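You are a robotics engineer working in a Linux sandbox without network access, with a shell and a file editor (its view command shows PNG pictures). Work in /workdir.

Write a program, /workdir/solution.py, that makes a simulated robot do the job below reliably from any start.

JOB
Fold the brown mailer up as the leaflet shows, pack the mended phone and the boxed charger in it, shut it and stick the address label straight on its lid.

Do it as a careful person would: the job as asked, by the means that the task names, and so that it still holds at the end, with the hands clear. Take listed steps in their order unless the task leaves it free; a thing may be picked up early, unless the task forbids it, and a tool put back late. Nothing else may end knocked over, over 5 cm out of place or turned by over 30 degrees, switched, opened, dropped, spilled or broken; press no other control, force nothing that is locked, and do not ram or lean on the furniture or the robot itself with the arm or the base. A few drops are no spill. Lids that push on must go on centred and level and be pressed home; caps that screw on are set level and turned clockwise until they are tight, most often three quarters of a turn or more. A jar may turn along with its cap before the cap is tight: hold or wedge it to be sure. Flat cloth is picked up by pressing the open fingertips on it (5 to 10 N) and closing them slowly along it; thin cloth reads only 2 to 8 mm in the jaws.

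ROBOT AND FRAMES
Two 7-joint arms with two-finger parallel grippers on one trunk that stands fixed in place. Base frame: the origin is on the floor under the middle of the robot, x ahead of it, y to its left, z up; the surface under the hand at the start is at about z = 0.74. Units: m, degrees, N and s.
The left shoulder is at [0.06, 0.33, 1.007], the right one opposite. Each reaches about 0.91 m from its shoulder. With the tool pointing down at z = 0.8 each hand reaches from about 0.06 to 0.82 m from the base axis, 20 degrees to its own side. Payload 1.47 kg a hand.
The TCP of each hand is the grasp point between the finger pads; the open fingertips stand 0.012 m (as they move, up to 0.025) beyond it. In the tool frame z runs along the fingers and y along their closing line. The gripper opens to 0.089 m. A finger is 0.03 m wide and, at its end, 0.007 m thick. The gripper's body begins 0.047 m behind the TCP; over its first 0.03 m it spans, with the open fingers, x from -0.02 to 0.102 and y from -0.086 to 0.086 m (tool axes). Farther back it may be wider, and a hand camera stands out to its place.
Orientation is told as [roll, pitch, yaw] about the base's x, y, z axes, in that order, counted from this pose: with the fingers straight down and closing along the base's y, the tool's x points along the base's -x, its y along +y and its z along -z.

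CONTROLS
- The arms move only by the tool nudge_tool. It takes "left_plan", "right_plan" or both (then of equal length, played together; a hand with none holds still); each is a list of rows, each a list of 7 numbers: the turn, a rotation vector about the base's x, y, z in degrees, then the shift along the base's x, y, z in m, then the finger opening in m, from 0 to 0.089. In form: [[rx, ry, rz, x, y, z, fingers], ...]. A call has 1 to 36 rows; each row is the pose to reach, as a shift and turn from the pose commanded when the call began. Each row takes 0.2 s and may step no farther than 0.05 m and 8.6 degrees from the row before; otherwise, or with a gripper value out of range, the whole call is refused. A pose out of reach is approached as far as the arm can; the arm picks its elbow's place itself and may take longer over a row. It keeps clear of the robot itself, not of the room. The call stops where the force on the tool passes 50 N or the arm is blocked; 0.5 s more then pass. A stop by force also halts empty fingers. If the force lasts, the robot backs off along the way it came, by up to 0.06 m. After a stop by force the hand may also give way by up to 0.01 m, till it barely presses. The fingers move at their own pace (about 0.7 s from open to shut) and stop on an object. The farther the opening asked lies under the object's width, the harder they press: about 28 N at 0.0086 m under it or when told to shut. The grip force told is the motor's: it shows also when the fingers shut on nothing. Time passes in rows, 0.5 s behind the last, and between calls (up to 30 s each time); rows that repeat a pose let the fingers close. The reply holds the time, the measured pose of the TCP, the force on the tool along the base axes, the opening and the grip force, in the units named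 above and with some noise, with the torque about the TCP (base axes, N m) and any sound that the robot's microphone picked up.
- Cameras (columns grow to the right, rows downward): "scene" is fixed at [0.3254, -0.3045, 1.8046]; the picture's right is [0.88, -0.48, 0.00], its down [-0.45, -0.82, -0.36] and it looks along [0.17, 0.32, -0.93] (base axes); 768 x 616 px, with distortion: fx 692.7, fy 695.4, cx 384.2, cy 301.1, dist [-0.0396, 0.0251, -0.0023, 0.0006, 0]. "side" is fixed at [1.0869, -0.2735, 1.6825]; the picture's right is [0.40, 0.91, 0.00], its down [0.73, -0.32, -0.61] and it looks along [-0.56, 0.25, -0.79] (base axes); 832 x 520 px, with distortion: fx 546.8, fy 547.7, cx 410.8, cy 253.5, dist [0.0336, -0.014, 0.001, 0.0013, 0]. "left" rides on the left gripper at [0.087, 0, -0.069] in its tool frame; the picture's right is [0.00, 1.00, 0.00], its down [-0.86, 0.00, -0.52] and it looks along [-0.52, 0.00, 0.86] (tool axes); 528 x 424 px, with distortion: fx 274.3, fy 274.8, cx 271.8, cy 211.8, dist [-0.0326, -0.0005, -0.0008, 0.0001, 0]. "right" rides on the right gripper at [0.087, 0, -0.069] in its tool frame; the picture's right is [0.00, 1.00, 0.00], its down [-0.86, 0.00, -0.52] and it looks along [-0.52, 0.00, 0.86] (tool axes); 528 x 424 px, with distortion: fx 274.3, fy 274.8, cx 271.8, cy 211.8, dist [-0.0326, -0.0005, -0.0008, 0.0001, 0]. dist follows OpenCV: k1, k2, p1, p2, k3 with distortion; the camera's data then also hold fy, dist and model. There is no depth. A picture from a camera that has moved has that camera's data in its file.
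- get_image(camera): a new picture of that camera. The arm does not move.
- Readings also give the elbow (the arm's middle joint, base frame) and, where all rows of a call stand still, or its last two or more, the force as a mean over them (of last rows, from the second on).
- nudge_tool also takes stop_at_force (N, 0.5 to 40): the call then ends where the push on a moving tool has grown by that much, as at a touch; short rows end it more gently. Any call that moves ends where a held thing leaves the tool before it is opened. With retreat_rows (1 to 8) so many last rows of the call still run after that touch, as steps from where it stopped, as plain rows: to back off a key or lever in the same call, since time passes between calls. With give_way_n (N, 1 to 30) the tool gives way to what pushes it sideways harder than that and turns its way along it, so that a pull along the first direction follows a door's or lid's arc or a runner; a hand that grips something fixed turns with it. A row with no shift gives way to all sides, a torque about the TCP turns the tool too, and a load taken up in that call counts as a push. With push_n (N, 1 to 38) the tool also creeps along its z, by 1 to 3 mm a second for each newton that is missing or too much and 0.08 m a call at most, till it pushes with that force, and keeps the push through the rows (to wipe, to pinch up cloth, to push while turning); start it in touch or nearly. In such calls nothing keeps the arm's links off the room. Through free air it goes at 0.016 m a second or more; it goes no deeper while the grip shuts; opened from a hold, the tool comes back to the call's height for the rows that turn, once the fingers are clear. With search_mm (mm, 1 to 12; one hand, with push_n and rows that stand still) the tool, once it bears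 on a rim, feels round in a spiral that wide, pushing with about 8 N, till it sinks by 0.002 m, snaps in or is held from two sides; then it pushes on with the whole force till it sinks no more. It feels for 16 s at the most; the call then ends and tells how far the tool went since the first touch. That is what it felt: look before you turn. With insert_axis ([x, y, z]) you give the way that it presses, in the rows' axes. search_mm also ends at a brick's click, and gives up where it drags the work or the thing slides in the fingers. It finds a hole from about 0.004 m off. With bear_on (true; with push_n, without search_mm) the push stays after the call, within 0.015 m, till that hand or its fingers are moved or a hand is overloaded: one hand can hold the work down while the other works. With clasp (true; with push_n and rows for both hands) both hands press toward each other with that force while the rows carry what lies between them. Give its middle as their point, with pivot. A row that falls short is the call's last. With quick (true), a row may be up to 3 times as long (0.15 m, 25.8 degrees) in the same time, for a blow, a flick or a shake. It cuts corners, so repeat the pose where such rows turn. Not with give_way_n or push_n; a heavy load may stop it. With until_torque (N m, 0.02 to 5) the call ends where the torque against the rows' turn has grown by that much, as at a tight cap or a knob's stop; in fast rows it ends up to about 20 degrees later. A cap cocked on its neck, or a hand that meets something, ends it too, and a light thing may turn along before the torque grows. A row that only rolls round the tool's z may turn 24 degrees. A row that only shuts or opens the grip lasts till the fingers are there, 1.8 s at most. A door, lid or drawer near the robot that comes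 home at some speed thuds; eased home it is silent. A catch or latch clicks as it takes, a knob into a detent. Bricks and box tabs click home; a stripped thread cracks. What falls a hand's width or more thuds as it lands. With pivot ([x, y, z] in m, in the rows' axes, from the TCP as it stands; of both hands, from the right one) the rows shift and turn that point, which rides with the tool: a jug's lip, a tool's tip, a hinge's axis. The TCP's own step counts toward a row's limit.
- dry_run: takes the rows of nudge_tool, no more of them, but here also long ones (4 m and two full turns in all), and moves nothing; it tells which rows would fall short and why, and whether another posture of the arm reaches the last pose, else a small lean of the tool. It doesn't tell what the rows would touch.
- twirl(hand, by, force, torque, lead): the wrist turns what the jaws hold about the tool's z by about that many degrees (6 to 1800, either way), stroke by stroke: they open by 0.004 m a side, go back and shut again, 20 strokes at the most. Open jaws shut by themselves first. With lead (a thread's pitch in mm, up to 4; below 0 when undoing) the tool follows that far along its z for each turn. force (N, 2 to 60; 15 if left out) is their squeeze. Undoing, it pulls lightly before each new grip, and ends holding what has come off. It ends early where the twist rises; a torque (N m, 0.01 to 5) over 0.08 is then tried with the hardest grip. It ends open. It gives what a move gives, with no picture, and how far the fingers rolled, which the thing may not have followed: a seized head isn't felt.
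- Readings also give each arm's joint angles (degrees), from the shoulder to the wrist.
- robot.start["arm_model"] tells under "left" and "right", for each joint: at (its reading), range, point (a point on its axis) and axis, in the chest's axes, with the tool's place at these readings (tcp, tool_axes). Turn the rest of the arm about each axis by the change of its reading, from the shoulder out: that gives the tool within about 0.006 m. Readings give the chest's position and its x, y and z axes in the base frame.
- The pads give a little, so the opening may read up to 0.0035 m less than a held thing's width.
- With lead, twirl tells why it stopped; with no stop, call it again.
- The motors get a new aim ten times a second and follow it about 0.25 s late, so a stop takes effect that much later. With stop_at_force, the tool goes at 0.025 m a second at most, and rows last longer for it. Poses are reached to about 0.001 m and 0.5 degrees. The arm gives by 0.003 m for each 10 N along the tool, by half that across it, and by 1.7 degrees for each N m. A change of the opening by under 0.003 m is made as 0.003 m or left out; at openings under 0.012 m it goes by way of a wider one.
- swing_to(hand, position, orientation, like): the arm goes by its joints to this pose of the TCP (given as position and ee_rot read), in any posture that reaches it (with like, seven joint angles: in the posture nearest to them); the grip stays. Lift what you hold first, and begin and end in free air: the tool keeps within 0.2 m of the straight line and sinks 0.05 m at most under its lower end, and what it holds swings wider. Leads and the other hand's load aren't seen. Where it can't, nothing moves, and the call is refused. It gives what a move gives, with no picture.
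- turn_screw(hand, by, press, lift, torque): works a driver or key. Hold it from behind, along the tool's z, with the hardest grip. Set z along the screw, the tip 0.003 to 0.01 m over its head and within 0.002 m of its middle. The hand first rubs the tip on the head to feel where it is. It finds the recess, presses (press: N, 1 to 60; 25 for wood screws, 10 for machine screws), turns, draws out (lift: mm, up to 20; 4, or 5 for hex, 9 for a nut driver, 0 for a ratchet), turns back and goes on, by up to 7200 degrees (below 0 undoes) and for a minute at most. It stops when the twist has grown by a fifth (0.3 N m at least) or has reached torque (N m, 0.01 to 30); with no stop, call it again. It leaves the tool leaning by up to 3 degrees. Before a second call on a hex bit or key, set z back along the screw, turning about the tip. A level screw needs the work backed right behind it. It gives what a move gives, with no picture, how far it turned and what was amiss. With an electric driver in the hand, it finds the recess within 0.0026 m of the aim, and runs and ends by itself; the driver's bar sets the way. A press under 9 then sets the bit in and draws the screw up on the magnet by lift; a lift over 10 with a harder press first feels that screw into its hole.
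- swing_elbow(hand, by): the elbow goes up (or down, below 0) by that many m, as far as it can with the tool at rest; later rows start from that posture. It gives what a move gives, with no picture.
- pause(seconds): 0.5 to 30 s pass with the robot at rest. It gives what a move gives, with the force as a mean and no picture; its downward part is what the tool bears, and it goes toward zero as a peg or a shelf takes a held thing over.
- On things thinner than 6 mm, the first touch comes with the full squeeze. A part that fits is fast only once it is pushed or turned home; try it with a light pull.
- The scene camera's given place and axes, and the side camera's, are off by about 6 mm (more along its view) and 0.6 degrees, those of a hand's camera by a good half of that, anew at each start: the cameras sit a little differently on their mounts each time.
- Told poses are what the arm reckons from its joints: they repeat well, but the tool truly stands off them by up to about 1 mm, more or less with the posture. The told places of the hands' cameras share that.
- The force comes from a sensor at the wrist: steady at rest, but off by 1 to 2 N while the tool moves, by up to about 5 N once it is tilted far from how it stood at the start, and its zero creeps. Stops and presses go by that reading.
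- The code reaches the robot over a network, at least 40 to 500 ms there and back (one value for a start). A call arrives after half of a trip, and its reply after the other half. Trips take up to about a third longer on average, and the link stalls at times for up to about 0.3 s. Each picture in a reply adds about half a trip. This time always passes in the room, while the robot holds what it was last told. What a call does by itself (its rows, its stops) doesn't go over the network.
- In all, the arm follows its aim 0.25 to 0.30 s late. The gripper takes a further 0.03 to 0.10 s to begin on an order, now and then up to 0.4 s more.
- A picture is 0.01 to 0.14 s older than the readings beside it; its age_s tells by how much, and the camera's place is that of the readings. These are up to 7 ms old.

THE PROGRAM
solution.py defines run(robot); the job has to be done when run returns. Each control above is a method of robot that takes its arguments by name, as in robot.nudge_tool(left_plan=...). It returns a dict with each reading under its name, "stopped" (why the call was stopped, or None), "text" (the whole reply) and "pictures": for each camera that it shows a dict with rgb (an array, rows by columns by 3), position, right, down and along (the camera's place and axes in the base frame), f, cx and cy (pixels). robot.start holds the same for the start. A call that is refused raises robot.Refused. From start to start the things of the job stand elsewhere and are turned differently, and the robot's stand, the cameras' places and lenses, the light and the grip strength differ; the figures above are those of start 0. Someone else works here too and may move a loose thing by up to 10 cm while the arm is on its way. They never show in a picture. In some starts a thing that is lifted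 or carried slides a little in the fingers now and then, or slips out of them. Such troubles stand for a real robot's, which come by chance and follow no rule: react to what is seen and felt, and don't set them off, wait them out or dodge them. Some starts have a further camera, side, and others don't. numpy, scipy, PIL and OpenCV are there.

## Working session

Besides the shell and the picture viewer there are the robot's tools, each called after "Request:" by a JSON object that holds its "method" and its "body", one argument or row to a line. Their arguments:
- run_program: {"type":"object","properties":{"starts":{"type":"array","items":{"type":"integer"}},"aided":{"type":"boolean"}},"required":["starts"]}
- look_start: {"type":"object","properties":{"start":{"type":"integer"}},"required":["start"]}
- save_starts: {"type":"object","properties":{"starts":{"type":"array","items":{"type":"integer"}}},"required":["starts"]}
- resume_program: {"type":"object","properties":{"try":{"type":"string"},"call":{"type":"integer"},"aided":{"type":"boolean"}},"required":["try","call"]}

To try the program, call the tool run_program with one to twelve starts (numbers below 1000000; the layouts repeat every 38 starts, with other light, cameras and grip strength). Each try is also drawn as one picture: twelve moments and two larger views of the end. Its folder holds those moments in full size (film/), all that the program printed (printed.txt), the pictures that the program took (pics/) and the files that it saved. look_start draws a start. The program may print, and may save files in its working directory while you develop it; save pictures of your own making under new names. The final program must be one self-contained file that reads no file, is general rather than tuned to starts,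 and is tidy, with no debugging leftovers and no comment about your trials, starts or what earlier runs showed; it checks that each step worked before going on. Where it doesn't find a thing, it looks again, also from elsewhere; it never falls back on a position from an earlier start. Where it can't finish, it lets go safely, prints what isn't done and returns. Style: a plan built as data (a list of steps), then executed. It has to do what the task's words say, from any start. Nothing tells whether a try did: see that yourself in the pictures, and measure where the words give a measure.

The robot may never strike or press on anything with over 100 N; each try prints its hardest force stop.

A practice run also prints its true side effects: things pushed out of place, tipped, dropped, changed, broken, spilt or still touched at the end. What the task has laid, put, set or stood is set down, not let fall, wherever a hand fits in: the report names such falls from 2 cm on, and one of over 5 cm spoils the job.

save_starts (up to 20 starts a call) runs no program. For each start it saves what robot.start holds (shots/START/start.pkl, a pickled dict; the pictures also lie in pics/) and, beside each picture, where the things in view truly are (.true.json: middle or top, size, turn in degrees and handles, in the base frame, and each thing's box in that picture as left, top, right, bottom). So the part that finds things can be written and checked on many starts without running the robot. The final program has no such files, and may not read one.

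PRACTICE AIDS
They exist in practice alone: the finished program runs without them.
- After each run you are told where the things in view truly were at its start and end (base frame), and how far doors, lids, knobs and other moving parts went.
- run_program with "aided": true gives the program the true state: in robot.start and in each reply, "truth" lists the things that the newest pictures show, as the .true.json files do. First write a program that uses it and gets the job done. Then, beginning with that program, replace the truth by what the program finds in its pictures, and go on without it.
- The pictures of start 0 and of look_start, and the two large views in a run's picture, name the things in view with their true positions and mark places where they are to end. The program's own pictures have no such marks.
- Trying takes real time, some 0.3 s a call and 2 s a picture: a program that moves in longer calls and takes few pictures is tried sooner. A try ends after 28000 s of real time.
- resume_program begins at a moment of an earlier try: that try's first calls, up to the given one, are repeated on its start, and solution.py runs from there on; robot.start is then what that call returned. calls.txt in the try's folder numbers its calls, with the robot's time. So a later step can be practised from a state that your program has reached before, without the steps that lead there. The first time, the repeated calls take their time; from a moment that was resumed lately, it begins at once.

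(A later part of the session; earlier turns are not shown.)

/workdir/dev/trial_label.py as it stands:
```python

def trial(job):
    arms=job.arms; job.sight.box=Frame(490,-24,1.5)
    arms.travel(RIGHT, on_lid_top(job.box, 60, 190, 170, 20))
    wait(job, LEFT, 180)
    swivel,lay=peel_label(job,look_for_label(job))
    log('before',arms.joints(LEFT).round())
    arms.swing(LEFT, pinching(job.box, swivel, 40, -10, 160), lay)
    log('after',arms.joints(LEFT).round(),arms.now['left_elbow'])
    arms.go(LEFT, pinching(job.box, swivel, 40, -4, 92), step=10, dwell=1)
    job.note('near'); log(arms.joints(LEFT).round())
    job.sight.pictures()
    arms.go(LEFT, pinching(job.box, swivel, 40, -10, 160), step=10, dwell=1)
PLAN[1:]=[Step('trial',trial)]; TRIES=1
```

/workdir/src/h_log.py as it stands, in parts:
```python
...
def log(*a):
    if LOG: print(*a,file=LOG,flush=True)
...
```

```bash
cd /workdir; for s in 38 67 47 57; do echo == $s; cat runs/092_start$s/log.txt | sed -E 's/ (F|B|lfe|rfe|lbe|rbe|lo|lt|li|ro|rt|ri)=[-0-9\/]+//g' | cut -c1-160 | tail -n +7; done; cat src/b_shape.py
```

```text
== 38
  6   61s find [trial/peel_label] s0.46 s0.21 s0.07 label None  true [0.468, 0.334, 0.896] y-97.0 t20 z[0.886, 0.907] 498 43 -33.0 e(29.9 -60.6 34.5)  | l -23 3
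before [ -5. -29.   0. 165. 101.  19. -19.]
   REFUSED swing_to it found no way there; nothing moved
after [ 32.  20.  34. 129.  83. -47.  50.] [0.1621, 0.2311, 1.2692]
  7   69s note [trial]  near label [0.495, -0.022, 0.823] y-90.0 t42 498 43 -33.2 e(29.9 -60.5 34.7)  | l -5 12 93 F0 -0 0 o0.3 | r 54 -190 172 F-0 0 0 o0.0
[ 33.  30.  31. 132.  68. -52.  65.]
real 243.57736468315125
== 67
  6   62s find [trial/peel_label] s0.61 s0.30 s0.21 label None  true [0.478, 0.377, 0.889] y-93.0 t36 z[0.874, 0.904] 535 73 -55.0 e(53.8 -93.0 56.5)  | l -16 4
before [-13. -26.  -1. 163.  97.  23. -20.]
   REFUSED swing_to it found no way there; nothing moved
after [ 29.  20.  38. 130.  82. -49.  50.] [0.1681, 0.2338, 1.2669]
  7   70s note [trial]  near label [0.499, -0.024, 0.819] y-87.0 t42 535 73 -55.0 e(53.8 -93.0 56.5)  | l -5 11 93 F1 0 -0 o0.4 | r 54 -190 172 F0 0 -0 o0.0
[ 29.  32.  36. 132.  67. -55.  64.]
real 240.2865481376648
== 47
  6   61s find [trial/peel_label] s0.45 s0.24 s0.08 label None  true [0.4, 0.412, 0.892] y-108.0 t25 z[0.88, 0.904] 434 51 -26.0 e(83.1 -43.1 27.5)  | l -89 454
before [-44. -31.  -0. 165.  66.  54. -23.]
   REFUSED swing_to it found no way there; nothing moved
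after [ 21.  23.  46. 129.  80. -52.  50.] [0.183, 0.241, 1.2628]
  7   70s note [trial]  near label [0.498, -0.023, 0.821] y-89.0 t41 434 51 -25.5 e(82.8 -43.6 27.0)  | l -5 12 93 F-0 -2 0 o0.3 | r 53 -190 172 F0 0 -0 o0.0
[ 24.  34.  41. 132.  66. -58.  62.]
real 243.51527976989746
== 57
  6   74s find [trial/peel_label] s0.46 s0.21 s0.11 label None  true [0.535, 0.335, 0.891] y-104.0 t28 z[0.877, 0.905] 496 56 3.4 e(-11.0 -79.2 -1.9)  | l 48 39
before [-10.  -7.  -2. 165. -17. -29.  89.]
   REFUSED swing_to it found no way there; nothing moved
after [ 40.  35.  32. 107. 100. -69.  33.] [0.198, 0.179, 1.223]
  7   85s note [trial]  near label [0.498, -0.024, 0.824] y-90.0 t27 496 56 3.5 e(-11.2 -79.1 -2.0)  | l -5 30 93 F0 -0 1 o0.5 | r 53 -190 172 F-0 -0 0 o0.0
[ 41.  43.  29. 108.  93. -68.  42.]
real 273.9612696170807
# ---------------------------------------------------------------- the shapes of the things

CARD = 3.0
Panel = namedtuple('Panel', 'parent hinge toward corners')


def sided(hand, part):
    return f'{SIDE[hand]} {part}'


def both_sides(corners):
    return corners + [(u, -v) for u, v in corners[::-1]]


def rectangle(u0, u1, v0, v1):
    return [(u0, v0), (u1, v0), (u1, v1), (u0, v1)]


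def outline_points(corners, spacing, z=0):
    corners = np.c_[corners, np.full(len(corners), z)]
    return np.concatenate([np.linspace(a, b, max(1, round(np.linalg.norm(b - a) / spacing)), endpoint=False)
                           for a, b in zip(corners, np.roll(corners, -1, axis=0))])


def blank_panels():
    """The panels of the flat blank: each with its parent, a point of its crease, the way it extends, and its corners."""
    panels = {
        'floor': Panel(None, (0, 0), (1, 0), rectangle(-52.5, 52.5, -94, 94)),
        'front wall': Panel('floor', (-51.5, 0), (-1, 0), rectangle(-112.5, -51.5, -90, 90)),
        'back wall': Panel('floor', (51.5, 0), (1, 0), rectangle(51.5, 112.7, -90, 90)),
        'lid': Panel('back wall', (112.7, 0), (1, 0), rectangle(112.7, 212.7, -83, 83)),
        'tuck flap': Panel('lid', (212.7, 0), (1, 0), both_sides([(212.7, 77.5), (247, 77.5), (261, 71.5), (267, 57.5)]))}
    ear = [(54, 90), (54, 137), (95, 137), (109, 113), (110.5, 90)]
    for hand in SIDE:
        for name, parent, crease, corners in (
                ('front ear', 'front wall', 90, [(-u, v) for u, v in ear]),
                ('back ear', 'back wall', 90, ear),
                ('outer wall', 'floor', 93.3, rectangle(-53, 53, 93.3, 154.3)),
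                ('wall top', sided(hand, 'outer wall'), 154.3, rectangle(-48.7, 48.7, 154.3, 161.2)),
                ('inner wall', sided(hand, 'wall top'), 161.2, [(-48.6, 161.2), (48.6, 161.2), (45.8, 220), (-45.8, 220)]),
                ('lid wing', 'lid', 82, [(114.5, 82), (121, 101), (137, 120), (157, 134), (187, 134), (206, 82)])):
            panels[sided(hand, name)] = Panel(parent, (0, hand * crease), (0, hand), [(u, hand * v) for u, v in corners])
    return panels


PANELS = blank_panels()
CREASES = list(PANELS)[1:]


def borne_by(name):
    """The panel and those that it hangs on."""
    return [name] + borne_by(PANELS[name].parent) if name else []


class Mailer:
    """The mailer's panels in the room's axes, for a place on the table and the angles of its creases."""

    RIMS = [outline_points(panel.corners, 7, CARD / 2) for panel in PANELS.values()]
    RIDES_ON = np.repeat([[crease in borne_by(name) for crease in CREASES] for name in PANELS], list(map(len, RIMS)), axis=0)

    def __init__(self, frame, folds):
        self.frame, self.hinges, self.rims, self.faces = frame, [], [], []
        placed = {None: (frame.axes, frame.origin)}
        for (name, panel), rim in zip(PANELS.items(), self.RIMS):
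            turn, shift = placed[panel.parent]
            point, axis = np.array([*panel.hinge, CARD / 2]), np.cross([*panel.toward, 0], Z)
            self.hinges.append((turn @ axis, turn @ point + shift))
            own = rot(axis, folds.get(name, 0))
            turn, shift = placed[name] = turn @ own, shift + turn @ (point - own @ point)
            self.rims.append(rim @ turn.T + shift)
            self.faces.append(turn[:, 2] * CARD / 2)

    def slabs(self):
        return [np.r_[rim + face, rim - face] for rim, face in zip(self.rims, self.faces)]

    def contours(self, eye):
        """Points along the panels' rims as seen from the eye, and the outward normals of their planes of sight."""
        points, normals = [], []
        for rim, face in zip(self.rims, self.faces):
            along = np.roll(rim, -1, axis=0) - rim
            middles = rim + along / 2
            normal = np.cross(middles - eye, along)
            normal *= (np.sign(np.sum(normal * (middles - rim.mean(axis=0)), axis=1)) / np.linalg.norm(normal, axis=1))[:, None]
            points.append(middles + np.outer(np.sign(normal @ face), face))
            normals.append(normal)
        return np.concatenate(points), np.concatenate(normals)


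# A thing's top is painted with patches (u0, u1, v0, v1, colour); colours are shares of the table's.
# It counts as seen where a picture is at least this alike.
Thing = namedtuple('Thing', 'size alike patches')
BARE, WHITE, BLACK, SLATE = (1, 1, 1), (1.45, 1.45, 1.45), (0.25, 0.25, 0.25), (0.45, 0.47, 0.5)
YELLOW, ORANGE, TEAL = (1.05, 0.9, 0.5), (1.45, 1.2, 0.6), (0.45, 0.85, 0.9)
BROWN, SHADE = (1.15, 0.93, 0.68), (0.4, 0.3, 0.2)
THINGS = {
    'phone': Thing((128, 58, 16), 0.42, [(-64, 64, -29, 29, TEAL), (-57, 58, -25, 25, BLACK), (-37, -23, -18, 18, WHITE)]),
    'charger': Thing((70, 36, 20), 0.54, [(-35, 35, -18, 18, WHITE), (-35, -26, -18, 18, ORANGE)]),
    'board': Thing((106, 260, 6), 0.36, [(-53, 53, -130, 130, YELLOW), (-29, 29, -9, 119, BLACK),
                                         (-26, 35, -80, -44, WHITE), (-44, 26, -123, -99, WHITE)]),
    'feeder': Thing((140, 120, 75), 0.42, [(-40, 70, -60, 60, SLATE), (-70, -24, -44.5, 44.5, WHITE)]),
    'label': Thing((46, 89, 0), 0.42, [(-23, 23, -44.5, 44.5, WHITE)])}


def painted(thing, surround, scale):
    """A picture of a thing's top with a narrow border of what it lies on."""
    counts = [int((length + 14) / scale) for length in thing.size[:2]]
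    u, v = ((np.arange(count) - (count - 1) / 2) * scale for count in counts)
    image = np.tile(np.float32(surround), (*counts, 1))
    for u0, u1, v0, v1, colour in thing.patches:
        share = np.outer(*(np.clip(np.minimum(t - low, high - t) / scale + 0.5, 0, 1) for t, low, high in ((u, u0, u1), (v, v0, v1))))
        image += share[..., None] * (colour - image)
    return image
```

```bash
cd /workdir; src/mk h_log.py; cat > dev/lg <<'EOF'
#!/bin/sh
# lg RUNDIR: short log
sed -E 's/ (F|B|lfe|rfe|lbe|rbe|lo|lt|li|ro|rt|ri)=[-0-9\/]+//g' /workdir/runs/$1/log.txt | cut -c1-${2:-220}
EOF
chmod +x dev/lg
```

```text
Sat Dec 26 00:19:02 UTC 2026
```

Request:
{"method": "run_program", "body": {
  "starts": [76,93,105,97],
  "aided": true
}}

```text
start 76: the program ran to its end; ended at 890 s after 506 calls; force stops 0; side effects: none; picture: runs/093_start76/film.png
truly, at the start (base frame, m): brown mailer middle [0.498, 0.043, 0.741], turned -123.0 degrees; mended phone middle [0.64, -0.377, 0.754], turned -178.0 degrees; brown mailer inside top [0.501, 0.041, 0.743], turned -123.0 degrees; boxed charger middle [0.635, -0.26, 0.756], turned -178.0 degrees; address label middle [0.502, 0.33, 0.815], turned -97.0 degrees; brown mailer right lid wing middle [0.577, -0.133, 0.741], turned to 0.0 degrees (shut 90.0, open 0.0); brown mailer right back ear middle [0.504, -0.095, 0.741], turned to 0.0 degrees (shut 90.0, open 0.0); brown mailer left front ear middle [0.492, 0.181, 0.741], turned to -0.0 degrees (shut 90.0, open 0.0); brown mailer right inner wall middle [0.394, -0.117, 0.741], turned to -0.0 degrees (shut 90.0, open 0.0); brown mailer front wall middle [0.429, 0.087, 0.741], turned to 0.0 degrees (shut 90.0, open 0.0); brown mailer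 right wall top middle [0.412, -0.089, 0.741], turned to -0.0 degrees (shut 90.0, open 0.0); brown mailer right outer wall middle [0.43, -0.061, 0.741], turned to -0.0 degrees (shut 90.0, open 0.0); brown mailer left outer wall middle [0.566, 0.147, 0.741], turned to -0.0 degrees (shut 90.0, open 0.0); yellow job board middle [0.638, -0.322, 0.743], turned -178.0 degrees; brown mailer left wall top middle [0.584, 0.175, 0.741], turned to -0.0 degrees (shut 90.0, open 0.0); label feeder middle [0.562, 0.324, 0.777], turned -97.0 degrees
truly, at the end (base frame, m): brown mailer middle [0.498, -0.025, 0.741], turned -90.0 degrees; address label middle [0.501, -0.025, 0.802], turned -89.0 degrees; brown mailer right wall top middle [0.497, -0.115, 0.802], turned to 92.4 degrees (shut 90.0, open 0.0); brown mailer right outer wall middle [0.497, -0.118, 0.772], turned to 89.6 degrees (shut 90.0, open 0.0); brown mailer right lid wing middle [0.499, -0.105, 0.778], turned to 94.0 degrees (shut 90.0, open 0.0); brown mailer right inner wall middle [0.497, -0.111, 0.773], turned to 86.9 degrees (shut 90.0, open 0.0); brown mailer lid middle [0.498, -0.025, 0.8], turned to 91.5 degrees (shut 90.0, open 0.0); brown mailer left wall top middle [0.498, 0.066, 0.802], turned to 91.7 degrees (shut 90.0, open 0.0); brown mailer tuck flap middle [0.449, -0.025, 0.771], turned to 88.1 degrees (shut 90.0, open 0.0); brown mailer front wall middle [0.446, -0.024, 0.772], turned to 89.3 degrees (shut 90.0, open 0.0); brown mailer back wall middle [0.549, -0.025, 0.772], turned to 91.2 degrees (shut 90.0, open 0.0); brown mailer left outer wall middle [0.498, 0.069, 0.772], turned to 89.6 degrees (shut 90.0, open 0.0); brown mailer left lid wing middle [0.499, 0.056, 0.778], turned to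 93.6 degrees (shut 90.0, open 0.0); brown mailer left inner wall middle [0.498, 0.062, 0.773], turned to 87.6 degrees (shut 90.0, open 0.0); label feeder middle [0.562, 0.324, 0.777], turned -97.0 degrees; yellow job board middle [0.638, -0.322, 0.743], turned -178.0 degrees
truly, parts that move: brown mailer right lid wing turns from 90 (shut) to 0 (open) degrees: 0 at the start, 0 to 172 on the way, 94 at the end; brown mailer right back ear turns from 90 (shut) to 0 (open) degrees: 0 at the start, -28.6 to 151.3 on the way, 89.5 at the end; brown mailer left front ear turns from 90 (shut) to 0 (open) degrees: -0 at the start, -8.7 to 159.8 on the way, 89.4 at the end; brown mailer right inner wall turns from 90 (shut) to 0 (open) degrees: -0 at the start, -0 to 115.1 on the way, 86.9 at the end; brown mailer front wall turns from 90 (shut) to 0 (open) degrees: 0 at the start, -0.1 to 139.1 on the way, 89.3 at the end; brown mailer right wall top turns from 90 (shut) to 0 (open) degrees: -0 at the start, -3.6 to 99.4 on the way, 92.4 at the end; brown mailer right outer wall turns from 90 (shut) to 0 (open) degrees: -0 at the start, -0 to 90.4 on the way, 89.6 at the end; brown mailer left outer wall turns from 90 (shut) to 0 (open) degrees: -0 at the start, -0 to 90.5 on the way, 89.6 at the end
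find the things: done
crease the back wall: done
stand the back wall up: done
stand the front wall up: done
fold the right front ear in: done
fold the right back ear in: done
raise the right side: done
fold the left front ear in: done
fold the left back ear in: done
raise the left side: done
stand the long walls upright: done
roll the left wall down and lock it: done
roll the right wall down and lock it: done
set the box where there is room: done
fold the left wing: done
fold the right wing: done
fold the tuck flap: done
pack the phone: done
pack the charger: done
shut the lid: done
lay the label on the lid: done
The label lies 3 mm off the middle of the lid and 1.4 degrees askew.
press the label down: done

start 93: the program ran to its end; ended at 715 s after 474 calls; force stops 0; side effects: none; picture: runs/093_start93/film.png
truly, at the start (base frame, m): brown mailer middle [0.605, 0.068, 0.741], turned -66.0 degrees; mended phone middle [0.646, -0.332, 0.754], turned 97.0 degrees; brown mailer inside top [0.609, 0.07, 0.743], turned -66.0 degrees; boxed charger middle [0.762, -0.318, 0.756], turned 97.0 degrees; address label middle [0.67, 0.39, 0.815], turned -103.0 degrees; brown mailer left inner wall middle [0.527, 0.242, 0.741], turned to -0.0 degrees (shut 90.0, open 0.0); brown mailer left wall top middle [0.541, 0.212, 0.741], turned to -0.0 degrees (shut 90.0, open 0.0); brown mailer left outer wall middle [0.555, 0.181, 0.741], turned to -0.0 degrees (shut 90.0, open 0.0); brown mailer left front ear middle [0.486, 0.138, 0.741], turned to -0.0 degrees (shut 90.0, open 0.0); brown mailer left back ear middle [0.633, 0.203, 0.741], turned to 0.0 degrees (shut 90.0, open 0.0); brown mailer front wall middle [0.531, 0.035, 0.741], turned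 to 0.0 degrees (shut 90.0, open 0.0); brown mailer left lid wing middle [0.711, 0.229, 0.741], turned to 0.0 degrees (shut 90.0, open 0.0); brown mailer right front ear middle [0.578, -0.068, 0.741], turned to -0.0 degrees (shut 90.0, open 0.0); brown mailer back wall middle [0.68, 0.101, 0.741], turned to -0.0 degrees (shut 90.0, open 0.0); label feeder middle [0.728, 0.376, 0.777], turned -103.0 degrees; yellow job board middle [0.701, -0.325, 0.743], turned 97.0 degrees
truly, at the end (base frame, m): brown mailer middle [0.544, -0.023, 0.741], turned -90.0 degrees; address label middle [0.548, -0.024, 0.802], turned -89.0 degrees; brown mailer right wall top middle [0.545, -0.113, 0.802], turned to 93.4 degrees (shut 90.0, open 0.0); brown mailer right outer wall middle [0.545, -0.116, 0.772], turned to 89.6 degrees (shut 90.0, open 0.0); brown mailer right lid wing middle [0.546, -0.104, 0.778], turned to 93.5 degrees (shut 90.0, open 0.0); brown mailer right inner wall middle [0.545, -0.109, 0.772], turned to 85.9 degrees (shut 90.0, open 0.0); brown mailer lid middle [0.545, -0.023, 0.8], turned to 91.5 degrees (shut 90.0, open 0.0); brown mailer left wall top middle [0.544, 0.067, 0.802], turned to 92.1 degrees (shut 90.0, open 0.0); brown mailer tuck flap middle [0.496, -0.023, 0.771], turned to 88.1 degrees (shut 90.0, open 0.0); brown mailer front wall middle [0.493, -0.023, 0.772], turned to 89.3 degrees (shut 90.0, open 0.0); brown mailer back wall middle [0.595, -0.023, 0.772], turned to 91.2 degrees (shut 90.0, open 0.0); brown mailer left outer wall middle [0.544, 0.071, 0.772], turned to 89.6 degrees (shut 90.0, open 0.0); brown mailer left lid wing middle [0.546, 0.058, 0.778], turned to 93.0 degrees (shut 90.0, open 0.0); brown mailer left inner wall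 middle [0.544, 0.063, 0.773], turned to 87.2 degrees (shut 90.0, open 0.0); yellow job board middle [0.701, -0.325, 0.743], turned 97.0 degrees; label feeder middle [0.728, 0.376, 0.777], turned -103.0 degrees
truly, parts that move: brown mailer left inner wall turns from 90 (shut) to 0 (open) degrees: -0 at the start, -0 to 120.7 on the way, 87.2 at the end; brown mailer left wall top turns from 90 (shut) to 0 (open) degrees: -0 at the start, -1.6 to 94.4 on the way, 92.1 at the end; brown mailer left outer wall turns from 90 (shut) to 0 (open) degrees: -0 at the start, -0 to 90.5 on the way, 89.6 at the end; brown mailer left front ear turns from 90 (shut) to 0 (open) degrees: -0 at the start, -15.1 to 163.9 on the way, 89.4 at the end; brown mailer left back ear turns from 90 (shut) to 0 (open) degrees: 0 at the start, -27.9 to 148.2 on the way, 89.5 at the end; brown mailer front wall turns from 90 (shut) to 0 (open) degrees: 0 at the start, -0.2 to 142.2 on the way, 89.3 at the end; brown mailer left lid wing turns from 90 (shut) to 0 (open) degrees: 0 at the start, -1.8 to 172 on the way, 93 at the end; brown mailer right front ear turns from 90 (shut) to 0 (open) degrees: -0 at the start, -15.1 to 164 on the way, 89.4 at the end
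find the things: done
crease the back wall: done
stand the back wall up: done
stand the front wall up: done
fold the right front ear in: done
fold the right back ear in: done
raise the right side: done
fold the left front ear in: done
fold the left back ear in: done
raise the left side: done
stand the long walls upright: done
roll the left wall down and lock it: done
roll the right wall down and lock it: done
set the box where there is room: done
fold the left wing: done
fold the right wing: done
fold the tuck flap: done
pack the phone: done
pack the charger: done
shut the lid: done
lay the label on the lid: done
The label lies 3 mm off the middle of the lid and 1.4 degrees askew.
press the label down: done

start 105: the program ran to its end; ended at 717 s after 505 calls; force stops 0; side effects: none; picture: runs/093_start105/film.png
truly, at the start (base frame, m): brown mailer middle [0.535, 0.073, 0.741], turned -145.0 degrees; mended phone middle [0.611, -0.294, 0.754], turned -66.0 degrees; brown mailer inside top [0.537, 0.07, 0.743], turned -145.0 degrees; boxed charger middle [0.504, -0.341, 0.756], turned -66.0 degrees; address label middle [0.51, 0.375, 0.815], turned -94.0 degrees; yellow job board middle [0.561, -0.316, 0.743], turned -66.0 degrees; brown mailer right lid wing middle [0.543, -0.12, 0.741], turned to 0.0 degrees (shut 90.0, open 0.0); brown mailer front wall middle [0.488, 0.14, 0.741], turned to 0.0 degrees (shut 90.0, open 0.0); brown mailer right front ear middle [0.397, 0.075, 0.741], turned to -0.0 degrees (shut 90.0, open 0.0); brown mailer right back ear middle [0.489, -0.057, 0.741], turned to 0.0 degrees (shut 90.0, open 0.0); brown mailer left front ear middle [0.581, 0.204, 0.741], turned to -0.0 degrees (shut 90.0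, open 0.0); brown mailer right inner wall middle [0.379, -0.036, 0.741], turned to -0.0 degrees (shut 90.0, open 0.0); brown mailer right outer wall middle [0.433, 0.002, 0.741], turned to -0.0 degrees (shut 90.0, open 0.0); brown mailer right wall top middle [0.406, -0.017, 0.741], turned to -0.0 degrees (shut 90.0, open 0.0); label feeder middle [0.57, 0.371, 0.777], turned -94.0 degrees; brown mailer tuck flap middle [0.672, -0.123, 0.741], turned to -0.0 degrees (shut 90.0, open 0.0)
truly, at the end (base frame, m): address label middle [0.494, -0.025, 0.802], turned -88.0 degrees; brown mailer right wall top middle [0.493, -0.117, 0.802], turned to 91.3 degrees (shut 90.0, open 0.0); brown mailer right outer wall middle [0.493, -0.12, 0.772], turned to 89.5 degrees (shut 90.0, open 0.0); brown mailer right lid wing middle [0.494, -0.107, 0.778], turned to 93.0 degrees (shut 90.0, open 0.0); brown mailer right inner wall middle [0.493, -0.113, 0.773], turned to 88.0 degrees (shut 90.0, open 0.0); brown mailer left wall top middle [0.491, 0.064, 0.803], turned to 90.0 degrees (shut 90.0, open 0.0); brown mailer left lid wing middle [0.493, 0.054, 0.778], turned to 92.9 degrees (shut 90.0, open 0.0); brown mailer lid middle [0.493, -0.026, 0.8], turned to 91.5 degrees (shut 90.0, open 0.0); brown mailer left outer wall middle [0.491, 0.067, 0.772], turned to 89.5 degrees (shut 90.0, open 0.0); brown mailer left inner wall middle [0.491, 0.06, 0.773], turned to 89.4 degrees (shut 90.0, open 0.0); brown mailer tuck flap middle [0.443, -0.027, 0.771], turned to 88.1 degrees (shut 90.0, open 0.0); brown mailer front wall middle [0.44, -0.027, 0.772], turned to 89.3 degrees (shut 90.0, open 0.0); brown mailer back wall middle [0.543, -0.026, 0.772], turned to 91.2 degrees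 (shut 90.0, open 0.0); yellow job board middle [0.561, -0.316, 0.743], turned -66.0 degrees; label feeder middle [0.57, 0.371, 0.777], turned -94.0 degrees
truly, parts that move: brown mailer right lid wing turns from 90 (shut) to 0 (open) degrees: 0 at the start, 0 to 172 on the way, 93 at the end; brown mailer front wall turns from 90 (shut) to 0 (open) degrees: 0 at the start, -1.1 to 138.9 on the way, 89.3 at the end; brown mailer right front ear turns from 90 (shut) to 0 (open) degrees: -0 at the start, -8.3 to 169.2 on the way, 89.4 at the end; brown mailer right back ear turns from 90 (shut) to 0 (open) degrees: 0 at the start, -32.1 to 151 on the way, 89.5 at the end; brown mailer left front ear turns from 90 (shut) to 0 (open) degrees: -0 at the start, -8.3 to 170.2 on the way, 89.4 at the end; brown mailer right inner wall turns from 90 (shut) to 0 (open) degrees: -0 at the start, -0 to 122.6 on the way, 88 at the end; brown mailer right outer wall turns from 90 (shut) to 0 (open) degrees: -0 at the start, -0 to 90.4 on the way, 89.5 at the end; brown mailer right wall top turns from 90 (shut) to 0 (open) degrees: -0 at the start, -10.1 to 99.4 on the way, 91.3 at the end
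find the things: done
crease the back wall: done
stand the back wall up: done
stand the front wall up: done
fold the right front ear in: done
fold the right back ear in: done
raise the right side: done
fold the left front ear in: done
fold the left back ear in: done
raise the left side: done
stand the long walls upright: done
roll the left wall down and lock it: done
roll the right wall down and lock it: done
set the box where there is room: done
fold the left wing: done
fold the right wing: done
fold the tuck flap: done
pack the phone: done
pack the charger: done
shut the lid: done
lay the label on the lid: the label is not in sight
lay the label on the lid: done
The label lies 5 mm off the middle of the lid and 1.4 degrees askew.
press the label down: done

start 97: the program ran to its end; ended at 834 s after 509 calls; force stops 0; side effects: none; picture: runs/093_start97/film.png
truly, at the start (base frame, m): brown mailer middle [0.427, 0.02, 0.741], turned -94.0 degrees; mended phone middle [0.54, -0.405, 0.754], turned -141.0 degrees; brown mailer inside top [0.431, 0.019, 0.743], turned -94.0 degrees; boxed charger middle [0.467, -0.314, 0.756], turned -141.0 degrees; address label middle [0.484, 0.349, 0.815], turned -126.0 degrees; yellow job board middle [0.506, -0.362, 0.743], turned -141.0 degrees; brown mailer right inner wall middle [0.413, -0.171, 0.741], turned to -0.0 degrees (shut 90.0, open 0.0); brown mailer right wall top middle [0.416, -0.138, 0.741], turned to -0.0 degrees (shut 90.0, open 0.0); brown mailer right outer wall middle [0.418, -0.104, 0.741], turned to -0.0 degrees (shut 90.0, open 0.0); brown mailer right back ear middle [0.5, -0.099, 0.741], turned to 0.0 degrees (shut 90.0, open 0.0); brown mailer left front ear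 middle [0.355, 0.138, 0.741], turned to -0.0 degrees (shut 90.0, open 0.0); brown mailer left outer wall middle [0.437, 0.143, 0.741], turned to -0.0 degrees (shut 90.0, open 0.0); brown mailer right lid wing middle [0.582, -0.096, 0.741], turned to 0.0 degrees (shut 90.0, open 0.0); brown mailer left wall top middle [0.439, 0.177, 0.741], turned to -0.0 degrees (shut 90.0, open 0.0); brown mailer front wall middle [0.346, 0.026, 0.741], turned to 0.0 degrees (shut 90.0, open 0.0); brown mailer left inner wall middle [0.442, 0.21, 0.741], turned to -0.0 degrees (shut 90.0, open 0.0)
truly, at the end (base frame, m): address label middle [0.506, -0.023, 0.802], turned -87.0 degrees; brown mailer right wall top middle [0.506, -0.114, 0.802], turned to 90.5 degrees (shut 90.0, open 0.0); brown mailer right outer wall middle [0.506, -0.118, 0.772], turned to 89.5 degrees (shut 90.0, open 0.0); brown mailer right lid wing middle [0.507, -0.105, 0.778], turned to 93.5 degrees (shut 90.0, open 0.0); brown mailer right inner wall middle [0.506, -0.11, 0.773], turned to 88.8 degrees (shut 90.0, open 0.0); brown mailer lid middle [0.503, -0.024, 0.8], turned to 91.5 degrees (shut 90.0, open 0.0); brown mailer left wall top middle [0.499, 0.066, 0.803], turned to 88.5 degrees (shut 90.0, open 0.0); brown mailer tuck flap middle [0.454, -0.026, 0.771], turned to 88.1 degrees (shut 90.0, open 0.0); brown mailer front wall middle [0.451, -0.026, 0.772], turned to 89.3 degrees (shut 90.0, open 0.0); brown mailer back wall middle [0.553, -0.022, 0.772], turned to 91.2 degrees (shut 90.0, open 0.0); brown mailer left outer wall middle [0.499, 0.069, 0.772], turned to 89.5 degrees (shut 90.0, open 0.0); brown mailer left lid wing middle [0.501, 0.057, 0.778], turned to 93.3 degrees (shut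 90.0, open 0.0); brown mailer left inner wall middle [0.499, 0.062, 0.773], turned to 90.8 degrees (shut 90.0, open 0.0); label feeder middle [0.533, 0.314, 0.777], turned -126.0 degrees; yellow job board middle [0.506, -0.362, 0.743], turned -141.0 degrees; mailer leaflet middle [0.926, -0.056, 0.873], turned -77.0 degrees
truly, parts that move: brown mailer right inner wall turns from 90 (shut) to 0 (open) degrees: -0 at the start, -0 to 119.4 on the way, 88.8 at the end; brown mailer right wall top turns from 90 (shut) to 0 (open) degrees: -0 at the start, -4.2 to 99.5 on the way, 90.5 at the end; brown mailer right outer wall turns from 90 (shut) to 0 (open) degrees: -0 at the start, -0 to 90.4 on the way, 89.5 at the end; brown mailer right back ear turns from 90 (shut) to 0 (open) degrees: 0 at the start, -32.7 to 153.2 on the way, 89.5 at the end; brown mailer left front ear turns from 90 (shut) to 0 (open) degrees: -0 at the start, -11.7 to 151 on the way, 89.4 at the end; brown mailer left outer wall turns from 90 (shut) to 0 (open) degrees: -0 at the start, -0 to 90.5 on the way, 89.5 at the end; brown mailer right lid wing turns from 90 (shut) to 0 (open) degrees: 0 at the start, 0 to 172 on the way, 93.5 at the end; brown mailer left wall top turns from 90 (shut) to 0 (open) degrees: -0 at the start, -0.2 to 94.6 on the way, 88.5 at the end
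find the things: done
crease the back wall: done
stand the back wall up: done
stand the front wall up: done
fold the right front ear in: done
fold the right back ear in: done
raise the right side: done
fold the left front ear in: done
fold the left back ear in: done
raise the left side: done
stand the long walls upright: done
roll the left wall down and lock it: done
roll the right wall down and lock it: done
set the box where there is room: done
fold the left wing: done
fold the right wing: done
fold the tuck flap: done
pack the phone: done
pack the charger: done
shut the lid: done
lay the label on the lid: done
The label lies 3 mm off the middle of the lid and 0.9 degrees askew.
press the label down: done
```

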